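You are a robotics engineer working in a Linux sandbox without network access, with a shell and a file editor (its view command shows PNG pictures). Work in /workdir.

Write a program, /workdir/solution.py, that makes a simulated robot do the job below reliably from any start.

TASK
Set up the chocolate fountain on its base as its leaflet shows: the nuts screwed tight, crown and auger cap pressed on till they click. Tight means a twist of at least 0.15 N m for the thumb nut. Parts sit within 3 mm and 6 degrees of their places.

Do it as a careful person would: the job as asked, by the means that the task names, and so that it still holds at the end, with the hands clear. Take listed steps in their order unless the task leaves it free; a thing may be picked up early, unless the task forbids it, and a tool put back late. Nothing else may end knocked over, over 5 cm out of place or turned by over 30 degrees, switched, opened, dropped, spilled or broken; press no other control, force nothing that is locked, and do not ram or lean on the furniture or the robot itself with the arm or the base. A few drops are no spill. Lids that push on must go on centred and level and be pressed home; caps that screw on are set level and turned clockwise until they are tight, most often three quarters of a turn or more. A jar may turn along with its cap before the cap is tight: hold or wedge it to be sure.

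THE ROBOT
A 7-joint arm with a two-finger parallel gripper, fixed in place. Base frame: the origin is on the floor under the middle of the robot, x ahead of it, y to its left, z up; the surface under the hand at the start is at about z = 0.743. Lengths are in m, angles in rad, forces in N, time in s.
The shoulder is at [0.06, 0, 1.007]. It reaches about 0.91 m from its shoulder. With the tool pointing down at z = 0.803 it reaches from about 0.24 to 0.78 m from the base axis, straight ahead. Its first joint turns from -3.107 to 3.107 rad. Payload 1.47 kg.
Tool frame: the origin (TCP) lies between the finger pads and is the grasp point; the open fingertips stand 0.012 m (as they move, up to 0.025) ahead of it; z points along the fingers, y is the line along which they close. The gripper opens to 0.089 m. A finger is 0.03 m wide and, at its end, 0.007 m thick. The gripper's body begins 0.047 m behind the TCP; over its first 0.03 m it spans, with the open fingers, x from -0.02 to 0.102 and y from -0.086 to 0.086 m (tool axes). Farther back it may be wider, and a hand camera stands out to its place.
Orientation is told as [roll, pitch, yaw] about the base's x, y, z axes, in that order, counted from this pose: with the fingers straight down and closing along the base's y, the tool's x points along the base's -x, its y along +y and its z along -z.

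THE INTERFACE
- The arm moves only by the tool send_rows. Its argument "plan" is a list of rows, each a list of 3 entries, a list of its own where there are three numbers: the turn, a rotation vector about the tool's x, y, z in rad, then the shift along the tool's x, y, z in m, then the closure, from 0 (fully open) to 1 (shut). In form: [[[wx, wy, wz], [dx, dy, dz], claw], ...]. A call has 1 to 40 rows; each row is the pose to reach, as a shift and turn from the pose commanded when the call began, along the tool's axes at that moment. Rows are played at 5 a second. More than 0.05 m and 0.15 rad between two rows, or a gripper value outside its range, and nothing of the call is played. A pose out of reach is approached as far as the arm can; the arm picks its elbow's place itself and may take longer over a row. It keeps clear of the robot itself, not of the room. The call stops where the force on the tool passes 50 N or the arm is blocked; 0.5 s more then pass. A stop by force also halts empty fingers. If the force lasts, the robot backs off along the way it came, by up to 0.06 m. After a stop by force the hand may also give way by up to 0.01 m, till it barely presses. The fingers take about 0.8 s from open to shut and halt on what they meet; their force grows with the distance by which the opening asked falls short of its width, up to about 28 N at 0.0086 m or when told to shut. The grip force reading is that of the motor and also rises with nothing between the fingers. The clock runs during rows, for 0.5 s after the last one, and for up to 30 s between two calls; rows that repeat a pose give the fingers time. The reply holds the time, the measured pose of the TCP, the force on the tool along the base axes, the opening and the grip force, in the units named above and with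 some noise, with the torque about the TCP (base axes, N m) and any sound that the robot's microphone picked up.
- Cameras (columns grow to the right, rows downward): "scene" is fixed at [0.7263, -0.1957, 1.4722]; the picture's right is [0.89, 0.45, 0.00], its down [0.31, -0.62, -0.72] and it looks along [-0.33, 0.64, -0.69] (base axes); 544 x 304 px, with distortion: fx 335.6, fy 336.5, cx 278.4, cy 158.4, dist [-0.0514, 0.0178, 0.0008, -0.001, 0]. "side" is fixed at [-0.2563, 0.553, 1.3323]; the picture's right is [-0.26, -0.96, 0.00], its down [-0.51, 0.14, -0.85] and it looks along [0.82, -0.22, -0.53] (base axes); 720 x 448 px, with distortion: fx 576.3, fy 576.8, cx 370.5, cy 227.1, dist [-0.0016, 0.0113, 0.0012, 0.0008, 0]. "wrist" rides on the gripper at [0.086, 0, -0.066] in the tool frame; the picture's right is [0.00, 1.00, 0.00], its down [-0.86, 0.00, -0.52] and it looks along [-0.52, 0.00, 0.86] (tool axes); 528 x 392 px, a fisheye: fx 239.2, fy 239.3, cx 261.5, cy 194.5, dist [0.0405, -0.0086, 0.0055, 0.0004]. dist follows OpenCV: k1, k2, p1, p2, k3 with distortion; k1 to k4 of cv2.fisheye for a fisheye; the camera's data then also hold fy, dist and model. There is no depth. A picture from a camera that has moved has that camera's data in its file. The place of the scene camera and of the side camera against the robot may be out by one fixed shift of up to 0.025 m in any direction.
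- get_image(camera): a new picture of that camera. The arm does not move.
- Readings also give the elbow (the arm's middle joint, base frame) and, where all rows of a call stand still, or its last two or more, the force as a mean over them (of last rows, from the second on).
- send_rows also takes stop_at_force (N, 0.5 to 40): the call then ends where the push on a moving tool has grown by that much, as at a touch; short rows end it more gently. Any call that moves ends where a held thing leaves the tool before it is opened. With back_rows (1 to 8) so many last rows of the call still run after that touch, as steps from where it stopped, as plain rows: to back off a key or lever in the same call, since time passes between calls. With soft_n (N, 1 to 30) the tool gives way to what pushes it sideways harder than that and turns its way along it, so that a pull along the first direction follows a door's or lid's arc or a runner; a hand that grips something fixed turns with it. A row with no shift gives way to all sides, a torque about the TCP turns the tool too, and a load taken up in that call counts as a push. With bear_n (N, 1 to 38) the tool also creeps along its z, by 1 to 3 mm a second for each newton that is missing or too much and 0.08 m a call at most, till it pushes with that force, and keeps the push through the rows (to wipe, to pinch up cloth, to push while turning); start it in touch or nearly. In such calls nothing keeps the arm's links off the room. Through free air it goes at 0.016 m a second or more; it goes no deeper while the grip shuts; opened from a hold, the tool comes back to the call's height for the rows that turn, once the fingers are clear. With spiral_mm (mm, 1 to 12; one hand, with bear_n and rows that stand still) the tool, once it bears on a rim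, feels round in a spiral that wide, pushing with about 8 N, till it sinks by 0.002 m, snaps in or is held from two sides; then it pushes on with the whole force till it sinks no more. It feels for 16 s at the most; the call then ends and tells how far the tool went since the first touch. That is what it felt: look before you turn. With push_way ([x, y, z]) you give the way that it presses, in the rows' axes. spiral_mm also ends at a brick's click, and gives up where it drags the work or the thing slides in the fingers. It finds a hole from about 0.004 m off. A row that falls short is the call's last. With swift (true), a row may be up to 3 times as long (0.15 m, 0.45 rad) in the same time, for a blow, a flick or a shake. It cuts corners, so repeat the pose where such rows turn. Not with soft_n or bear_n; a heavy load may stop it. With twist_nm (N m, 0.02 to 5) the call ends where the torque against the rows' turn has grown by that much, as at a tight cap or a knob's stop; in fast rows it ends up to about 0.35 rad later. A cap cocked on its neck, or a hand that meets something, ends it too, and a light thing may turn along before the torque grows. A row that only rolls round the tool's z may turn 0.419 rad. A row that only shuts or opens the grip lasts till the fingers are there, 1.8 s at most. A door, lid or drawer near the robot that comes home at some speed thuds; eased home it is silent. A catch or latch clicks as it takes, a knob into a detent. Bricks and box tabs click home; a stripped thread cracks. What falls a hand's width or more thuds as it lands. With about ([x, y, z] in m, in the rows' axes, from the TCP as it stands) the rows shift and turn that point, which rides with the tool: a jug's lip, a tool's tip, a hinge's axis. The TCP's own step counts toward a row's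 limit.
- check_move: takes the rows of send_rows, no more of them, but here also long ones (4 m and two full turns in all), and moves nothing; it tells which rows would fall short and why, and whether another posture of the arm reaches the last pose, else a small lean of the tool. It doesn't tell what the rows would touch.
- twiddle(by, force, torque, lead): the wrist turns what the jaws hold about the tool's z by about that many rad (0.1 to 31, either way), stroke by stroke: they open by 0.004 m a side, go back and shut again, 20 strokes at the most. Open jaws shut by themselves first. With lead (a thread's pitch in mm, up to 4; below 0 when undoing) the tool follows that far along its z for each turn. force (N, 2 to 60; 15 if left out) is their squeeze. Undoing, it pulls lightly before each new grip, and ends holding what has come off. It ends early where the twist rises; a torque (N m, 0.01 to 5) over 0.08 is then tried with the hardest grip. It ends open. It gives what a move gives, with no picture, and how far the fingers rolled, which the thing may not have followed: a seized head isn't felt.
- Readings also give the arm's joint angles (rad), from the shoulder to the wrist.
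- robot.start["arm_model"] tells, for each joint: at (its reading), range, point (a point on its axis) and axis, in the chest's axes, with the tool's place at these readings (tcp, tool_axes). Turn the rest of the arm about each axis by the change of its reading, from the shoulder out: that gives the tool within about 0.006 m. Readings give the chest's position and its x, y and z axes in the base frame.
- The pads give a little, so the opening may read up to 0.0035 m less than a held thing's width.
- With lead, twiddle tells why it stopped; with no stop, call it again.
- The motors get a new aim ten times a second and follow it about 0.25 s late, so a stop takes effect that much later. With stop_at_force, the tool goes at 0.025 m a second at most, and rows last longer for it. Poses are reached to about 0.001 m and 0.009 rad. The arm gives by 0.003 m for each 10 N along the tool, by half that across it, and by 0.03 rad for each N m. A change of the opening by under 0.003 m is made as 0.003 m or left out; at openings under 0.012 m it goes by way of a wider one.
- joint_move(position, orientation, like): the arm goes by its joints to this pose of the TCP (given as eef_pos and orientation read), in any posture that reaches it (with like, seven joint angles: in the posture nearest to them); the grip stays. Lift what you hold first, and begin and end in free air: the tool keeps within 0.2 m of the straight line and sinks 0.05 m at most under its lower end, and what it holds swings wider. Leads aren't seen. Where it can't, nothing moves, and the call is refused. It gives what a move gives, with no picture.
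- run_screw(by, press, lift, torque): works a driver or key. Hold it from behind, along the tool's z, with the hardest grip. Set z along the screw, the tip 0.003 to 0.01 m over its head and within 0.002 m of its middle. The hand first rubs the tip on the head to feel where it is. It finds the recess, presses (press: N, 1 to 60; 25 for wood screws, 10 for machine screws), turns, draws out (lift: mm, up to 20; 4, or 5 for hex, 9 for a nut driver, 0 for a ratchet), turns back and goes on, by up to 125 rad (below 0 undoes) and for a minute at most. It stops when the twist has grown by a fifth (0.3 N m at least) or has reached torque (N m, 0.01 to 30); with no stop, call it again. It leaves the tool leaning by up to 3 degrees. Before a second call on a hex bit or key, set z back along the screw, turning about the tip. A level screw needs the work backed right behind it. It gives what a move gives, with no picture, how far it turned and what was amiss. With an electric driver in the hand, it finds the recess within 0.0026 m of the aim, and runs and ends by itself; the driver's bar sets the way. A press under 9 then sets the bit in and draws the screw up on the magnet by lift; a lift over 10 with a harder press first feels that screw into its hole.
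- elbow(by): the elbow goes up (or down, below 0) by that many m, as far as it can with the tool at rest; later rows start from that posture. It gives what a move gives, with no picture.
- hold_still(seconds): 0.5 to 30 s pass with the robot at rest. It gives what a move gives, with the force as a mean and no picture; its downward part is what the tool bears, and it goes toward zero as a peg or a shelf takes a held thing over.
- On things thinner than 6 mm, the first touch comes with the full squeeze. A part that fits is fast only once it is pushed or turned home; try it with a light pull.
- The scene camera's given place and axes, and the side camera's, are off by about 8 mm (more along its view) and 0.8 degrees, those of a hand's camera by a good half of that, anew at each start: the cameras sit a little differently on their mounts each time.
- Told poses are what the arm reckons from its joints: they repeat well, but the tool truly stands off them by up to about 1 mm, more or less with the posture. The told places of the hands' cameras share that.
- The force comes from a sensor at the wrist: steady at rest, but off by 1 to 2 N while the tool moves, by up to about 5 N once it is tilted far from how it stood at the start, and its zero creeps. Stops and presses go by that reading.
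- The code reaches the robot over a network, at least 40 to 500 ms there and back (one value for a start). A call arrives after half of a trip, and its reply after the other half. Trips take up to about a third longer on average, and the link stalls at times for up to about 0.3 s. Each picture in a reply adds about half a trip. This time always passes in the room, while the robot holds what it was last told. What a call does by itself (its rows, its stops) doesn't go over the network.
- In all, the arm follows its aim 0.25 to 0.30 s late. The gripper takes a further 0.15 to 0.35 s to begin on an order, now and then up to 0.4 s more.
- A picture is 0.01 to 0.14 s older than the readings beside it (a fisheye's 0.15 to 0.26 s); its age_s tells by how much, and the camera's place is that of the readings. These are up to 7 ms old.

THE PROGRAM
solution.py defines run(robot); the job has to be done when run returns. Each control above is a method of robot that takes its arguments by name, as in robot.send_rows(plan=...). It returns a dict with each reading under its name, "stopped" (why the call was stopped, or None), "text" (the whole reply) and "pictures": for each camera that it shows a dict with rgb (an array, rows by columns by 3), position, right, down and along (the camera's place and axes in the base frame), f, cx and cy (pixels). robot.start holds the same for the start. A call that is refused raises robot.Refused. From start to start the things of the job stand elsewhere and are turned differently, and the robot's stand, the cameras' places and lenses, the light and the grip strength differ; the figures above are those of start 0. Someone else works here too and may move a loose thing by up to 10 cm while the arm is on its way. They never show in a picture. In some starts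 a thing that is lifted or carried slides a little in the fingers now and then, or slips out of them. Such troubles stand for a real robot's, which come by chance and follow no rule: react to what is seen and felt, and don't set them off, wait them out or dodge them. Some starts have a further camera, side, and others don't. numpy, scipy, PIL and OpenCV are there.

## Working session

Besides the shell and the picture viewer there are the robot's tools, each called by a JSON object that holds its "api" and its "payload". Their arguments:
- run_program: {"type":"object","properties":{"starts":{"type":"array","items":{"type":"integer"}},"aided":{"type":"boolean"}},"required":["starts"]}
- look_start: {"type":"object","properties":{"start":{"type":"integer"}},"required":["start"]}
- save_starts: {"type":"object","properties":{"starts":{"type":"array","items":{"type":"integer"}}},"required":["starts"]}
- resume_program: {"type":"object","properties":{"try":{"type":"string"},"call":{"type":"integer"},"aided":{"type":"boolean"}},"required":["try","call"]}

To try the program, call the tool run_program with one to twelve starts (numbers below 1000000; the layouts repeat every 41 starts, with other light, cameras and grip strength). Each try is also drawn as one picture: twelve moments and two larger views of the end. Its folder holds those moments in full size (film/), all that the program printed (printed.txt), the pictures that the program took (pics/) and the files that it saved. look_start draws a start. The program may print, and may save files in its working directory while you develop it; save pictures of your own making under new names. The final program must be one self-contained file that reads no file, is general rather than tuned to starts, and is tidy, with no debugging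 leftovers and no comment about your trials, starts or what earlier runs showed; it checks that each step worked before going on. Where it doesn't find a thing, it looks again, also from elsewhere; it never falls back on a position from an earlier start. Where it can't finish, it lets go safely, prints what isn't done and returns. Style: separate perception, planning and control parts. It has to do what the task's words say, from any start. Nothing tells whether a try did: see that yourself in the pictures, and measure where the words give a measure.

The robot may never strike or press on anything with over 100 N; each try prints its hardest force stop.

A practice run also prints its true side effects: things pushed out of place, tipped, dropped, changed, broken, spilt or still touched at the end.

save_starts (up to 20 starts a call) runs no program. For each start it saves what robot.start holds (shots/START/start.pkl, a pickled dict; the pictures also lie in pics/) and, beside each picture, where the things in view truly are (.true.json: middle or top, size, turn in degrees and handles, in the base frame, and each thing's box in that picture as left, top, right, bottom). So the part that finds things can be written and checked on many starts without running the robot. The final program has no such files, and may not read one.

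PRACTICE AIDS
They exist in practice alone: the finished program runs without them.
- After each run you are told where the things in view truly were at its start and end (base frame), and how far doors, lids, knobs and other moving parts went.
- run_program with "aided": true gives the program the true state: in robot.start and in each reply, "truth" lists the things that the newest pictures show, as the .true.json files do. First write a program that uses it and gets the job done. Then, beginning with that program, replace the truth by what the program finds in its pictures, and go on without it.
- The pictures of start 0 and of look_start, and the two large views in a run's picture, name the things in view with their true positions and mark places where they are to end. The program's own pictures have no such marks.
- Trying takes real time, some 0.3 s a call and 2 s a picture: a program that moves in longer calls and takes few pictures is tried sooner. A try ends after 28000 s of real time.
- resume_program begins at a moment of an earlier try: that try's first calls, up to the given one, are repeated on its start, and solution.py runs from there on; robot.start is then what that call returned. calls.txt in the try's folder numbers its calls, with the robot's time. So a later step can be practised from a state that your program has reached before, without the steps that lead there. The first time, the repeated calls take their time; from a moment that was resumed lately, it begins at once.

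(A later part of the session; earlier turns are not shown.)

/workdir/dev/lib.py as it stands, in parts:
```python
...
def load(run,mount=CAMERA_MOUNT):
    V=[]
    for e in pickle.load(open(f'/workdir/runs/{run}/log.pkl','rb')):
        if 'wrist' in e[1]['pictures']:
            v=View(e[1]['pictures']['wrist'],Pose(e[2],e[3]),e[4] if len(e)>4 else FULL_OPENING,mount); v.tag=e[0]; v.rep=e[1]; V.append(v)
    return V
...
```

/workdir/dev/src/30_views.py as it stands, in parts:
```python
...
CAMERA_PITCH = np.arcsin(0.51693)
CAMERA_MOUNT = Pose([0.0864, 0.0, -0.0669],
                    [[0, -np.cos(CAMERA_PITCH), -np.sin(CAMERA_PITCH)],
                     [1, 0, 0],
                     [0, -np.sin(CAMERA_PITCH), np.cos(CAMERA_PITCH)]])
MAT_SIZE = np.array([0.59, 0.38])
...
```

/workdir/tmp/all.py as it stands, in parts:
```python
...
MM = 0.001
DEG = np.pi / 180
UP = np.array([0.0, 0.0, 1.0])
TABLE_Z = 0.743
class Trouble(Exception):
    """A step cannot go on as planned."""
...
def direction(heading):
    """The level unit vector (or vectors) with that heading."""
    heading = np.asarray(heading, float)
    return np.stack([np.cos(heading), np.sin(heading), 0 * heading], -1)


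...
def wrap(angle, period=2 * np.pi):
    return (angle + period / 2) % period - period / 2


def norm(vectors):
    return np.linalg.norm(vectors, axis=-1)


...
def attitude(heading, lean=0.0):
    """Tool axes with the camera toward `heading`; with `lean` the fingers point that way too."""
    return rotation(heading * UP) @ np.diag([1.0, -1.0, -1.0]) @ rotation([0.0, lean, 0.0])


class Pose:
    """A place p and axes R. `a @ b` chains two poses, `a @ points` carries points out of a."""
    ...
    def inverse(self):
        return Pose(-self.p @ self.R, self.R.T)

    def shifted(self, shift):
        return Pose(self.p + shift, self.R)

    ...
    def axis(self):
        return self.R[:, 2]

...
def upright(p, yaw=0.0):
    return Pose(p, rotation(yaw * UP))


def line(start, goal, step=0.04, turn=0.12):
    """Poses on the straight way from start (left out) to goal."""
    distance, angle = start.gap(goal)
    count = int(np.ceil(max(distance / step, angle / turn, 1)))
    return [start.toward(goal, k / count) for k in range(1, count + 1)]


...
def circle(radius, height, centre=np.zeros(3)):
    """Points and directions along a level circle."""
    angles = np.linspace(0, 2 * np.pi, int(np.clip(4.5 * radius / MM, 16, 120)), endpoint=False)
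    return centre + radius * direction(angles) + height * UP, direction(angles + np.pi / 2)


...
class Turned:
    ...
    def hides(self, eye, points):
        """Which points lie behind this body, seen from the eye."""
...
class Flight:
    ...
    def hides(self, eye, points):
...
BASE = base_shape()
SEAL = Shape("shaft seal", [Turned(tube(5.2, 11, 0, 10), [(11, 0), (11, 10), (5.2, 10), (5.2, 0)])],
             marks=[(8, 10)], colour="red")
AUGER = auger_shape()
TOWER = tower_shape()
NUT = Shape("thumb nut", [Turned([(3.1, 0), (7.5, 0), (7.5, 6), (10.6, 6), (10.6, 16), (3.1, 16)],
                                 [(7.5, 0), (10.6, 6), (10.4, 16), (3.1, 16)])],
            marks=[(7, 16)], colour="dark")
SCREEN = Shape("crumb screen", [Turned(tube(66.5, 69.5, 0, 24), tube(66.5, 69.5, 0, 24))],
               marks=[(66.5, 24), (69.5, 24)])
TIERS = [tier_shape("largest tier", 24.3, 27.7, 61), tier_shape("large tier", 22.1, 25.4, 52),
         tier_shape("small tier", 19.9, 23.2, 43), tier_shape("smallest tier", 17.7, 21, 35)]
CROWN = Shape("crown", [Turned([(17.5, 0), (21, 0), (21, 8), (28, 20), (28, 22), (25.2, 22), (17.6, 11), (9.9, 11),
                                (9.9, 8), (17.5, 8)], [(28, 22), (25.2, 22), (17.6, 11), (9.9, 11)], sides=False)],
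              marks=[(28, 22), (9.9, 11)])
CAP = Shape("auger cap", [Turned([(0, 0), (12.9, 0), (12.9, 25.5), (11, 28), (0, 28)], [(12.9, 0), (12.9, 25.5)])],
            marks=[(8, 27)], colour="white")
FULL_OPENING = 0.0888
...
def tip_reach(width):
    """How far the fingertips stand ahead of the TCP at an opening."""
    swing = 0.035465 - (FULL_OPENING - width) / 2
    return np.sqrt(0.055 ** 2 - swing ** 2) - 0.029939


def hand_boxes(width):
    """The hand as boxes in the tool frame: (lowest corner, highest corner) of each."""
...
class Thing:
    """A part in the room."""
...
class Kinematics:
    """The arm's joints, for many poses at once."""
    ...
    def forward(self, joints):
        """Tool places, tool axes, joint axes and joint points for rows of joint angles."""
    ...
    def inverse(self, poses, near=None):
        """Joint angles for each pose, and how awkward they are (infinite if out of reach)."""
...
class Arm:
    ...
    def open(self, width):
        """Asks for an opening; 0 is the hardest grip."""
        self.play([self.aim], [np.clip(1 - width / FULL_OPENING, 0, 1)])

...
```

```bash
cd /workdir && cat dev/exp/e9.py | head -22; cut -c1-150 runs/015_start7/printed.txt | head -24; echo; grep -n "" runs/012_start7/printed.txt | tail -12 | cut -c1-200; cat dev/exp/e14.py | head -30
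```

```text
def run(robot):
    a=Arm(robot); a.claw=1.; B=np.array([0.5503,-0.107,0.815])
    g=np.array([-0.006,0,0.022]); lean=np.radians(-20); h=np.radians(-120); R=att(h,lean)
    G=a.p+a.R@g
    def arc(p0,p1,dz=0,step=8,tag='',**kw):
        n=int(np.ceil(abs(p1-p0)/step)); L=[]
        for k in range(1,n+1):
            Q=att(h+np.radians(p0+(p1-p0)*k/n),lean); L.append((G+dz*k/n*UP-Q@g,Q))
        return a.send(L+[L[-1]],tag,free=False,**kw)
    def tz(): return (a.T+np.cross(a.p-G,a.F))[2]
    a.grip(0.028,tag=None,rows=1); 
    now=-52
    for p in (-30,-10,10,30):
        arc(now,p,tag=None); now=p; print('open',p,a.F,a.T,tz())
    a.grip(0,rows=1); 
    for p in list(range(28,8,-2))+list(range(4,-40,-4)):
        arc(now,p,tag=None); now=p; print(p,'%.1f'%np.degrees(a.rep['orientation'][2]-np.pi-h+2*np.pi if False else wrap(a.rep['orientation'][2]-np.pi-h)),a.F,a.T,'%.3f'%tz(),a.w,a.rep['stopped'] or '',[l for l in a.rep['text'].split('\n') if 'sound' in l or 'heard' in l])
        if p in (20,10,-8,-36):
            a.snap('n'); print([ (t['name'],t['centre'],t['yaw'],t['tilt']) for t in a.find('nut')+a.find('base') if t['centre'][2]>0.78])
open -30 [-0.7  0.1 -0.5] [-0.04 -0.1  -0.04] -0.04556840267024677
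open -10 [-1.3  0.2 -0.5] [-0.04 -0.19 -0.08] -0.09570412494853267
open 10 [-1.2  0.5 -0.3] [-0.08 -0.16 -0.07] -0.08729036433613357
open 30 [-1.2  0.2  0.2] [-0.07 -0.16 -0.06] -0.07597144455657176
6 grip t=314.9 p=[0.5259, -0.1628, 0.85] o=[-0.003, -0.349, 1.573] F=[2.4, 0.0, -0.1] T=[-0.15, -0.37, -0.11] w=0.0216 g=28.1  
28 28.7 [ 2.5 -0.5 -0.2] [-0.05 -0.09  0.1 ] 0.133 0.0216  []
26 26.5 [ 2.3 -0.2 -0.2] [-0.14 -0.17  0.14] 0.170 0.0221  []
24 24.4 [ 2.9 -0.3 -0.1] [-0.15 -0.32  0.11] 0.147 0.0221  []
22 22.5 [ 3.1 -0.3 -0.4] [-0.03 -0.23  0.11] 0.149 0.0221  []
20 20.3 [ 2.5  1.4 -0.3] [-0.07 -0.16  0.08] 0.109 0.0221  []
[('thumb nut', [0.526, -0.15, 0.827], 50.0, 0), ('fountain base', [0.55, -0.108, 0.791], -90.0, 0)]
18 18.5 [ 2.2  1.4 -0.4] [-0.05 -0.21  0.09] 0.114 0.0221  []
16 16.5 [ 2.6  1.5 -0.2] [-0.04 -0.16  0.06] 0.088 0.0221  []
14 14.3 [ 3.4  1.3 -0.1] [-0.09 -0.37  0.03] 0.067 0.0221  []
12 12.3 [ 3.5  0.6 -0.1] [-0.11 -0.26 -0.02] 0.020 0.0216  []
10 10.4 [ 4.   0.9 -0.4] [-0.08 -0.13 -0.03] 0.013 0.0216  []
[('thumb nut', [0.526, -0.15, 0.827], 50.0, 0), ('fountain base', [0.55, -0.108, 0.791], -90.0, 0)]
4 4.4 [ 4.6  0.7 -0.5] [-0.13 -0.23  0.05] 0.099 0.0213  []
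0 0.7 [ 4.1 -0.3 -0.6] [-0.02 -0.25  0.09] 0.138 0.0216  []
-4 -3.4 [ 2.   0.  -0.9] [-0.01 -0.19  0.17] 0.192 0.0216  []
-8 -7.2 [ 4.2  0.  -0.7] [ 0.   -0.22  0.14] 0.184 0.0216  []
[('thumb nut', [0.526, -0.15, 0.827], 44.0, 0), ('fountain base', [0.55, -0.108, 0.791], -90.0, 0)]
-12 -11.5 [ 1.8 -0.2 -0.6] [-0.17 -0.23  0.08] 0.100 0.0221  []
-16 -15.7 [ 1.7  0.  -0.9] [-0.04 -0.18  0.09] 0.107 0.0221  []

37:34 dn t=101.0 p=[0.519, -0.1612, 0.8597] o=[0.0, -0.347, 1.048] F=[-1.3, -0.5, -0.3] T=[0.08, -0.16, -0.04] w=0.0221 g=27.7  
38:35 dn t=102.0 p=[0.5189, -0.1612, 0.8584] o=[0.0, -0.347, 1.048] F=[-0.7, -0.2, -0.4] T=[0.02, -0.11, -0.03] w=0.0221 g=27.2  
39:36 dn t=103.1 p=[0.5186, -0.1612, 0.8574] o=[0.0, -0.347, 1.048] F=[-1.3, -0.2, -0.3] T=[0.05, -0.13, -0.03] w=0.0221 g=28.2  
40:37 dn t=104.2 p=[0.5185, -0.1612, 0.856] o=[0.002, -0.347, 1.047] F=[-3.4, 1.4, 0.0] T=[0.05, -0.1, 0.0] w=0.0221 g=27.5  
41:38 dn t=105.2 p=[0.5186, -0.1612, 0.856] o=[0.002, -0.347, 1.047] F=[-5.0, 0.4, 0.9] T=[0.1, -0.14, 0.01] w=0.0221 g=27.5  
42:39 dn t=106.3 p=[0.5186, -0.1612, 0.856] o=[0.002, -0.349, 1.047] F=[-5.7, 0.8, 2.8] T=[0.12, -0.1, 0.02] w=0.0221 g=28.1  
43:40 dn t=107.4 p=[0.5186, -0.1612, 0.856] o=[0.002, -0.349, 1.047] F=[-6.5, 1.1, 4.7] T=[0.15, -0.06, 0.03] w=0.0221 g=28.2  
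44:41 dn t=108.5 p=[0.5186, -0.1612, 0.856] o=[0.003, -0.351, 1.049] F=[-7.4, 1.6, 6.7] T=[0.16, -0.06, 0.04] w=0.0221 g=28.2  
45:      thumb nut [0.526, -0.15, 0.833] 62.0 0 [0.825, 0.841]
46:      thumb nut [0.468, -0.367, 0.751] -59.0 0 [0.743, 0.759]
47:      thumb nut [0.462, 0.092, 0.751] -126.0 0 [0.743, 0.759]
48:nut base height 0.009904469416176065
def run(robot):
    a=Arm(robot); B=np.array([0.5505,-0.1078,0.815]); o=azim(B); K=np.array([0.286,-0.258,0.743]); a.claw=1
    a.move(a.cp+0.009*UP,hold=1,free=False); a.grip(0.07); a.move(a.cp+0.05*UP,hold=2); a.sync()
    h=0.14
    a.move(B+(0.176+tipz(0.046))*UP,att(h),claw=1-0.046/0.0888,hold=3); a.snap('c',names=['crown'])
    for k in range(30):
        a.move(a.cp-0.0015*UP,hold=1,free=False,tag='dn')
        if a.F[2]>38 or 'click' in a.rep['text']: break
    a.snap('c',names=['crown','base'])
    a.move(B+0.25*UP,hold=1)
    h=-1.0
    a.travel(K+(0.012+0.025)*UP,h,zs=1.06,claw=0.5); a.snap('k'); a.grip(0); a.snap('k',names=['auger cap'])
    a.travel(B+(0.176+0.037)*UP,0.14,zs=1.06,hold=3); a.snap('k',names=['auger cap'])
    for k in range(30):
        a.move(a.cp-0.0015*UP,hold=1,free=False,tag='dn')
        if a.F[2]>12 or 'click' in a.rep['text']: break
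    a.snap('k',names=['auger','base'])
    a.move(a.cp+0.007*UP,hold=1,free=False); a.grip(0.04); a.move(B+0.225*UP,hold=1); a.snap('k',names=['auger']); a.grip(0.002);
    for k in range(30):
        a.move(a.cp-0.0015*UP,hold=1,free=False,tag='dn')
        if a.F[2]>38 or 'click' in a.rep['text']: break
    a.move(B+0.25*UP,hold=1,claw=0.3); a.snap('k',names=['auger','crown'])
```

```bash
cd /workdir && cat > dev/src/33_scene.py <<'E'
class Scene:
    """What is known of the table: the mat, the loose parts, and the fountain as far as it is built."""

    def __init__(self, mat):
        self.mat = mat  # its y axis points away from the robot
        self.mat_colour = None
        self.loose = []
        self.built = []

    @property
    def things(self):
        return self.built + self.loose

    @property
    def base(self):
        return self.built[0]

    def others(self, *things):
        return [thing for thing in self.things if thing not in things]

    def distance(self, points, ignore=()):
        """How far points are from the table and the parts, up to about 6 cm."""
        distance = np.minimum(points[..., 2] - TABLE_Z, 0.06)
        for thing in self.others(*ignore):
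            offsets = points - thing.pose.p
            reach = thing.shape.radius + 0.05 + thing.shape.top * np.sin(thing.pose.tilt)
            near = (np.abs(offsets[..., 0]) < reach) & (np.abs(offsets[..., 1]) < reach)
            distance[near] = np.minimum(distance[near], thing.shape.distance(offsets[near] @ thing.pose.R))
        return distance

    def surroundings(self, points):
        """How far points are from where other things may stand: beside the mat and behind it."""
        x, y, z = np.moveaxis(self.mat.inverse() @ points, -1, 0)
        beside = np.clip(1.5 * (np.abs(x) - MAT_SIZE[0] / 2 - 0.03), 0, 0.11)
        behind = np.clip(1.8 * (y - MAT_SIZE[1] / 2 - 0.04), 0, 0.28)
        height = np.maximum(beside, behind)
        return np.where(height > 0, 0.55 * (z - height), 0.06)


E
cat > dev/src/42_planner.py <<'E'
def hand_points(width, spacing):
    """Points on the edges of the hand's boxes and on their forward faces."""
    points = []
    for low, high in hand_boxes(width):
        gap = spacing if high[2] > -0.05 else 1.6 * spacing
        ticks = [np.linspace(a, b, int((b - a) / gap) + 2) for a, b in zip(low, high)]
        grid = np.stack(np.meshgrid(*ticks), -1).reshape(-1, 3)
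        points.append(grid[(np.isclose(grid, low) | np.isclose(grid, high)).any(1)])
    return np.concatenate(points)


def part_points(shape):
    """Points round a part's outline."""
    heights = np.linspace(shape.bottom, shape.top, int((shape.top - shape.bottom) / 0.02) + 2)
    radii = np.arange(0, shape.radius + MM, MM)
    points = []
    for height in heights:
        inside = radii[shape.distance(np.outer(radii, [1, 0, 0]) + height * UP) <= 1.5 * MM]
        points.append(circle(inside.max(initial=0), height)[0][::4])
    return np.concatenate(points)


class Grip:
    """How a part is held between the pads, which lie along its axis.

    `foot` is the height on the part at which the fingertips end, `wall` the radius of a wall
    that is pinched instead of the whole part, and `leans` the tool's angles to the part's axis.
    """

    def __init__(self, width, foot, leans, squeeze=0.0, wall=0.0, across=None):
        self.width, self.foot, self.squeeze, self.wall = MM * np.array([width, foot, squeeze, wall])
        self.leans, self.across = DEG * np.array(leans), across
        self.opening = self.width + 13 * MM

    def variants(self):
        """Tool poses in the part's frame, the preferred first."""
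        for lean in self.leans:
            across = MM * (self.across or -13 * np.clip(lean / (40 * DEG), -1, 1))
            dip = (16 * MM + across * np.sign(lean)) * np.sin(abs(lean))
            axes = attitude(0, lean)
            for side in {-self.wall, self.wall}:
                yield Pose([0, side, self.foot + dip] - axes @ [across, 0, tip_reach(self.width)], axes)


GRIPS = {
    SEAL: Grip(22, 1.8, [0, 12, -12, -24, 24], squeeze=18.5),
    AUGER: Grip(26, 104, [15, 31, 0, 45, -15]),
    TOWER: Grip(34, 137, [31, 15, 45, 0, 55]),
    NUT: Grip(21.5, 2.2, [-20], across=-5),
    SCREEN: Grip(3, 11, [45, 53], wall=68),
    TIERS[0]: Grip(55.5, 18.5, [55, 62]),
    TIERS[1]: Grip(51, 18.5, [55, 45, 62]),
    TIERS[2]: Grip(46.5, 18.5, [45, 55, 35]),
    TIERS[3]: Grip(42, 18.5, [35, 45, 25, 55]),
    CROWN: Grip(56, 8, [25, 10, 40, 0, -15]),
    CAP: Grip(25.5, 15.5, [25, 10, 40, 0, -15]),
}
HEADINGS = np.arange(0, 360, 10) * DEG


def spun(pose, yaws):
    """A pose turned about its own axis by each angle."""
    return [pose @ upright([0, 0, 0], yaw) for yaw in yaws]


class Planner:
    """Chooses poses and ways that the arm can take and that touch nothing."""

    def __init__(self, kinematics, scene):
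        self.kinematics, self.scene = kinematics, scene

    def room(self, joints, points, ignore=()):
        """For each posture: the room that points on the tool, and the arm's links, have to the
        parts and the table, and to the surroundings."""
        p, R, axes, hinges = self.kinematics.forward(joints)
        links = np.stack([p - back * R[:, :, 2] for back in (0.2, 0.25)]
                         + [hinges[:, 4] - back * axes[:, 4] for back in (0, 0.07, 0.14, 0.21)]
                         + [hinges[:, 5] + side * axes[:, 5] for side in (-0.03, 0.03)], 1)
        cloud = np.concatenate([p[:, None] + points @ R.transpose(0, 2, 1), links], 1)
        radii = np.r_[np.zeros(len(points)), np.full(links.shape[1], 0.045)]
        to_parts = self.scene.distance(cloud, ignore)
        to_parts[:, len(points):] += np.where(to_parts[:, len(points):] > 0.055, 1, 0)
        return (to_parts - radii).min(1), (self.scene.surroundings(cloud) - radii + (radii > 0) * 0.02).min(1)

    def costs(self, tools, width, rises=(), ignore=(), margin=1.5 * MM):
        """How bad each tool pose is, with the poses straight above it; and its joint angles."""
        joints, cost = self.kinematics.inverse(tools)
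        above = joints
        for rise in rises:
            below = above
            above, more = self.kinematics.inverse([tool.shifted(rise * UP) for tool in tools], below)
            cost += np.where(np.abs(above - below).max(1) < 1.0, more / len(rises), np.inf)
        able = np.flatnonzero(np.isfinite(cost))
        if len(able):
            to_parts, to_surroundings = self.room(joints[able], hand_points(width, 7 * MM), ignore)
            cost[able] += np.where(to_parts > margin, np.clip(1 - (to_parts - margin) / 0.012, 0, None) ** 2 * 2, np.inf)
            cost[able] += np.clip(1 - to_surroundings / 0.015, 0, None) ** 2
        return cost, joints

    def best(self, tools, width, rises=(), ignore=(), extra=0.0, margin=1.5 * MM):
        """The index of the best tool pose."""
        cost = self.costs(tools, width, rises, ignore, margin)[0] + extra
        if not np.isfinite(cost.min()):
            raise Trouble("the hand cannot get there")
        return cost.argmin()

    def viewpoint(self, target, distance, slant, heading=None, thing=None):
        """A tool pose from which the camera sees a point, looking `slant` off the vertical."""
        outward = self.kinematics.outward(target)
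        tools, extra = [], []
        for turn, change, back in itertools.product(np.arange(-165, 180, 15) * DEG, np.arange(-2, 3) * 9 * DEG, (1, 1.3)):
            sight = np.sin(slant + change) * direction(outward + turn) - np.cos(slant + change) * UP
            eye = target - back * distance * sight
            if any(other.hides(eye, target[None])[0] for other in self.scene.others(thing)
                   if norm(np.cross(sight, other.pose.p - eye)) < 0.2):
                continue
            axes = attitude(outward + turn, slant + change + CAMERA_PITCH - 12 * DEG)
            tools.append(Pose(eye - axes @ CAMERA_MOUNT.p, axes))
            wanted = 0.3 * turn ** 2 if heading is None else 2 * wrap(outward + turn - heading) ** 2
            extra.append(wanted + (change / (15 * DEG)) ** 2 + 5 * (back - 1))
        if not tools:
            raise Trouble("the place is hidden")
        return tools[self.best(tools, FULL_OPENING, extra=np.array(extra), margin=15 * MM)]

    def grasp(self, thing, seat, period, rises):
        """The tool's pose on a loose part, such that the part can also be put on its seat."""
        grip = GRIPS[thing.shape]
        apart = HEADINGS[:, None] - HEADINGS
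        matching = np.where(np.abs(wrap(apart, period or 10 * DEG)) < DEG, 0, np.inf)
        lift = 0.04 + (0.02 if thing.shape is AUGER else 0)
        options = []
        for rank, variant in enumerate(grip.variants()):
            picks = [pose @ variant for pose in spun(thing.pose, HEADINGS)]
            places = [pose @ variant for pose in spun(seat, HEADINGS)]
            cost = (self.costs(picks, grip.opening, [lift, 2 * lift], [thing])[0][:, None] + matching
                    + self.costs(places, grip.width + 6 * MM, rises, [thing], 0.3 * MM)[0])
            options.append((cost.min() + 0.15 * rank, picks[cost.min(1).argmin()]))
        cost, tool = min(options, key=lambda option: option[0])
        if not np.isfinite(cost):
            raise Trouble(f"no grasp of the {thing.shape.name} leads to its seat")
        return tool

    def route(self, start, start_joints, goal, width, held=None):
        """Poses from start to goal: straight up, over by the joints, and straight down."""
        points = hand_points(width, 14 * MM)
        if held:
            points = np.r_[points, start.inverse() @ (held.pose @ part_points(held.shape))]
        goal_joints, cost = self.kinematics.inverse([goal])
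        if not np.isfinite(cost[0]):
            raise Trouble("the hand cannot get there")
        rises = [0, 0.02, 0.05, 0.09, 0.14, 0.19, 0.24, 0.30, 0.36]
        ups = self._column(start, self.kinematics.inverse([start], np.r_[start_joints[:2], 0, start_joints[3:]])[0], rises)
        downs = self._column(goal, goal_joints, rises)
        ends = np.minimum(*self.room(np.array([ups[0], downs[0]]), points))
        best = (-np.inf, None)
        for detour in (False, True):
            for a, b in sorted(itertools.product(range(len(ups)), range(len(downs))), key=sum):
                stations = [ups[a]] + ([self._retreat(ups[a], downs[b])] if detour else []) + [downs[b]]
                path = self._between(stations)
                places = self.kinematics.forward(path)[0]
                needed = np.minimum(0.022, np.minimum(
                    ends[0] - 2 * MM + 0.5 * norm(places - start.p), ends[1] - 2 * MM + 0.5 * norm(places - goal.p)))
                spare = (np.minimum(*self.room(path, points)) - needed).min()
                if spare > best[0]:
                    best = (spare, (a, b, path))
                if spare >= 0:
                    break
            if best[0] >= 0:
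                break
        if best[0] < -0.012:
            raise Trouble("there is no free way")
        a, b, path = best[1]
        over = [Pose(p, R) for p, R in zip(*self.kinematics.forward(path)[:2])]
        corners = [start, start.shifted(rises[a] * UP)] + over[1:-1] + [goal.shifted(rises[b] * UP), goal]
        poses = [pose for here, there in itertools.pairwise(corners) for pose in line(here, there, 0.045, 0.14)]
        return poses, goal_joints[0]

    def _column(self, tool, joints, rises):
        """Postures for a pose and those above it, as far up as the arm reaches."""
        column = [joints[0]]
        for rise in rises[1:]:
            joints, cost = self.kinematics.inverse([tool.shifted(rise * UP)], joints)
            if not np.isfinite(cost[0]):
                break
            column.append(joints[0])
        return column

    @staticmethod
    def _retreat(a, b):
        """A high posture near the robot, half way between two others."""
        middle = (a + b) / 2
        return np.array([middle[0], -0.3, 0, 1.65, 0, 1.3, middle[6]])

    def _between(self, stations):
        path = [stations[0]]
        for a, b in itertools.pairwise(stations):
            p, R = self.kinematics.forward(np.linspace(a, b, 9))[:2]
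            gaps = np.array([Pose(p[k], R[k]).gap(Pose(p[k + 1], R[k + 1])) for k in range(8)])
            path += list(np.linspace(a, b, int(8 * (gaps / [0.04, 0.125]).max()) + 2)[1:])
        return np.array(path)


E
cat > dev/t16.py <<'E'
exec(open('/workdir/dev/lib.py').read())
s=pickle.load(open('/workdir/shots/7/start.pkl','rb')); K=Kinematics(s)
print(len(hand_points(.03,.007)),len(hand_points(.03,.014)))
for lean in (-20,-16,-25):
  print('lean',lean,' phi:',' '.join(f'{p:4d}' for p in range(0,181,15)))
  for r in (0.5,0.56,0.59,0.62,0.66,0.69):
    B=np.array([0.06+r,0,0.815]); sc=Scene(upright(B*[1,1,0]+[-.08,0,.743],-np.pi/2)); P=Planner(K,sc); out=[]
    for phi in range(0,181,15):
        base=upright(B,phi*DEG); sc.built=[Thing(BASE,base),Thing(AUGER,base.shifted(.01*UP)),Thing(TOWER,base)]
        G=next(Grip(21.5,2.2,[lean],across=-5).variants()); H=np.arange(-90,91,5)*DEG
        tools=[p@G for p in spun(base@Pose([.0497,0,.004]),H)]
        c,q=P.costs(tools,0.029,[0.02],margin=0.5*MM); ok=np.isfinite(c); run=best=0
        for k,o in enumerate(ok):
            run=run+1 if o and (run==0 or abs(q[k]-q[k-1]).max()<.5) else int(o); best=max(best,run)
        out.append(max(best-1,0)*5)
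    print(f'   r {r:.2f}    ',' '.join(f'{o:4d}' for o in out))
E
python3 dev/t16.py
```

```text
2760 828
lean -20  phi:    0   15   30   45   60   75   90  105  120  135  150  165  180
   r 0.50        0    0    0    0    0    0    0    0    0    0    0    0    0
   r 0.56        0    0    0    0    0    0    0    0    0    0    0    0    0
   r 0.59        0    0    0    0    0    0    0    0    0    0    0    0    0
   r 0.62        0    0    0    0    0    0    0    0    0    0    0    0    0
   r 0.66        0    0    0    0    0    0    0    0    0    0    0    0    0
   r 0.69        0    0    0    0    0    0    0    0    0    0    0    0    0
lean -16  phi:    0   15   30   45   60   75   90  105  120  135  150  165  180
   r 0.50        0    0    0    0    0    0    0    0    0    0    0    0    0
   r 0.56        0    0    0    0    0    0    0    0    0    0    0    0    0
   r 0.59        0    0    0    0    0    0    0    0    0    0    0    0    0
   r 0.62        0    0    0    0    0    0    0    0    0    0    0    0    0
   r 0.66        0    0    0    0    0    0    0    0    0    0    0    0    0
   r 0.69        0    0    0    0    0    0    0    0    0    0    0    0    0
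lean -25  phi:    0   15   30   45   60   75   90  105  120  135  150  165  180
   r 0.50        0    0    0    0    0    0    0    0    0    0    0    0    0
   r 0.56        0    0    0    0    0    0    0    0    0    0    0    0    0
   r 0.59        0    0    0    0    0    0    0    0    0    0    0    0    0
   r 0.62        0    0    0    0    0    0    0    0    0    0    0    0    0
   r 0.66        0    0    0    0    0    0    0    0    0    0    0    0    0
   r 0.69        0    0    0    0    0    0    0    0    0    0    0    0    0
```

```bash
cd /workdir; ls -la . dev dev/src dev/exp; wc -l dev/src/*.py
```

```text
.:
total 64
drwxr-xr-x  8 agent agent  4096 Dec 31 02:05 .
drwxr-xr-x 22 root  root   4096 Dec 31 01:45 ..
drwxr-xr-x  4 agent agent  4096 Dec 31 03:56 dev
-rw-r--r--  1 agent agent   877 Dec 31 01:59 mont.py
drwxr-xr-x  2 agent agent  4096 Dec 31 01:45 pics
drwxr-xr-x 33 agent agent  4096 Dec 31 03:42 runs
drwxr-xr-x 32 agent agent  4096 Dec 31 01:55 shots
-rw-r--r--  1 agent agent 14595 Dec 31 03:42 solution.py
drwxr-xr-x  3 agent agent  4096 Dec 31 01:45 start0
drwxr-xr-x  2 agent agent  4096 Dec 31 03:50 tmp
-rw-r--r--  1 agent agent   265 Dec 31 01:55 up.py

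dev:
total 108
drwxr-xr-x 4 agent agent 4096 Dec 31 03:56 .
drwxr-xr-x 8 agent agent 4096 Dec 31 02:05 ..
-rw-r--r-- 1 agent agent 1732 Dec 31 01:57 base0.py
-rw-r--r-- 1 agent agent 1550 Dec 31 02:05 cal0.py
-rw-r--r-- 1 agent agent 1737 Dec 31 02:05 cam0.py
-rw-r--r-- 1 agent agent 1687 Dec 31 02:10 circ0.py
drwxr-xr-x 2 agent agent 4096 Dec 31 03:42 exp
-rw-r--r-- 1 agent agent 2701 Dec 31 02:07 fing0.py
-rw-r--r-- 1 agent agent 1680 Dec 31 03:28 kin0.py
-rw-r--r-- 1 agent agent 2376 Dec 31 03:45 lib.py
drwxr-xr-x 2 agent agent 4096 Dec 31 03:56 src
-rw-r--r-- 1 agent agent 1285 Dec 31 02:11 t1.py
-rw-r--r-- 1 agent agent  774 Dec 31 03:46 t10.py
-rw-r--r-- 1 agent agent  644 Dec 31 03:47 t11.py
-rw-r--r-- 1 agent agent 2101 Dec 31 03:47 t12.py
-rw-r--r-- 1 agent agent  924 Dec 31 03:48 t13.py
-rw-r--r-- 1 agent agent  848 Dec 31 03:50 t14.py
-rw-r--r-- 1 agent agent  635 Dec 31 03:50 t15.py
-rw-r--r-- 1 agent agent 1043 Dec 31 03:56 t16.py
-rw-r--r-- 1 agent agent 2530 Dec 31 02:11 t2.py
-rw-r--r-- 1 agent agent 2170 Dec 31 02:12 t3.py
-rw-r--r-- 1 agent agent 1805 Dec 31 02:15 t4.py
-rw-r--r-- 1 agent agent 1214 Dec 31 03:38 t5.py
-rw-r--r-- 1 agent agent  749 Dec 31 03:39 t6.py
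-rw-r--r-- 1 agent agent 1444 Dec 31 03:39 t7.py
-rw-r--r-- 1 agent agent  520 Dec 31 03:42 t8.py
-rw-r--r-- 1 agent agent  634 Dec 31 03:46 t9.py

dev/exp:
total 80
drwxr-xr-x 2 agent agent 4096 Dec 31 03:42 .
drwxr-xr-x 4 agent agent 4096 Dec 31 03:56 ..
-rw-r--r-- 1 agent agent  851 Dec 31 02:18 e1.py
-rw-r--r-- 1 agent agent  864 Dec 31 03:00 e10.py
-rw-r--r-- 1 agent agent  854 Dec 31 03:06 e11.py
-rw-r--r-- 1 agent agent 2019 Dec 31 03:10 e12.py
-rw-r--r-- 1 agent agent  865 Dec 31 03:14 e13.py
-rw-r--r-- 1 agent agent 1264 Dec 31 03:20 e14.py
-rw-r--r-- 1 agent agent  889 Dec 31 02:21 e2.py
-rw-r--r-- 1 agent agent  579 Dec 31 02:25 e3.py
-rw-r--r-- 1 agent agent 1759 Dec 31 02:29 e4.py
-rw-r--r-- 1 agent agent  345 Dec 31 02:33 e5.py
-rw-r--r-- 1 agent agent 1473 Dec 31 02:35 e6.py
-rw-r--r-- 1 agent agent 1073 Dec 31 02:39 e7.py
-rw-r--r-- 1 agent agent 1001 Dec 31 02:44 e8.py
-rw-r--r-- 1 agent agent 1161 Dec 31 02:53 e9.py
-rw-r--r-- 1 agent agent 4383 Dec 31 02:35 head.py
-rw-r--r-- 1 agent agent 1315 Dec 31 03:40 s1.py
-rw-r--r-- 1 agent agent 1164 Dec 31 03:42 s2.py

dev/src:
total 76
drwxr-xr-x 2 agent agent  4096 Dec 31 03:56 .
drwxr-xr-x 4 agent agent  4096 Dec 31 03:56 ..
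-rw-r--r-- 1 agent agent   582 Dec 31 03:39 00_head.py
-rw-r--r-- 1 agent agent  3061 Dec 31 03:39 10_geometry.py
-rw-r--r-- 1 agent agent 11351 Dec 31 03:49 20_shapes.py
-rw-r--r-- 1 agent agent  3469 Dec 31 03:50 30_views.py
-rw-r--r-- 1 agent agent 10621 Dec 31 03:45 31_fit.py
-rw-r--r-- 1 agent agent  7483 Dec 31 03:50 32_search.py
-rw-r--r-- 1 agent agent  1576 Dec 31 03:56 33_scene.py
-rw-r--r-- 1 agent agent  3637 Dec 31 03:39 41_kinematics.py
-rw-r--r-- 1 agent agent 10415 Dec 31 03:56 42_planner.py
-rw-r--r-- 1 agent agent  2729 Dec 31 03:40 50_arm.py
   15 dev/src/00_head.py
  108 dev/src/10_geometry.py
  227 dev/src/20_shapes.py
   80 dev/src/30_views.py
  219 dev/src/31_fit.py
  147 dev/src/32_search.py
   39 dev/src/33_scene.py
   73 dev/src/41_kinematics.py
  202 dev/src/42_planner.py
   65 dev/src/50_arm.py
 1175 total
```

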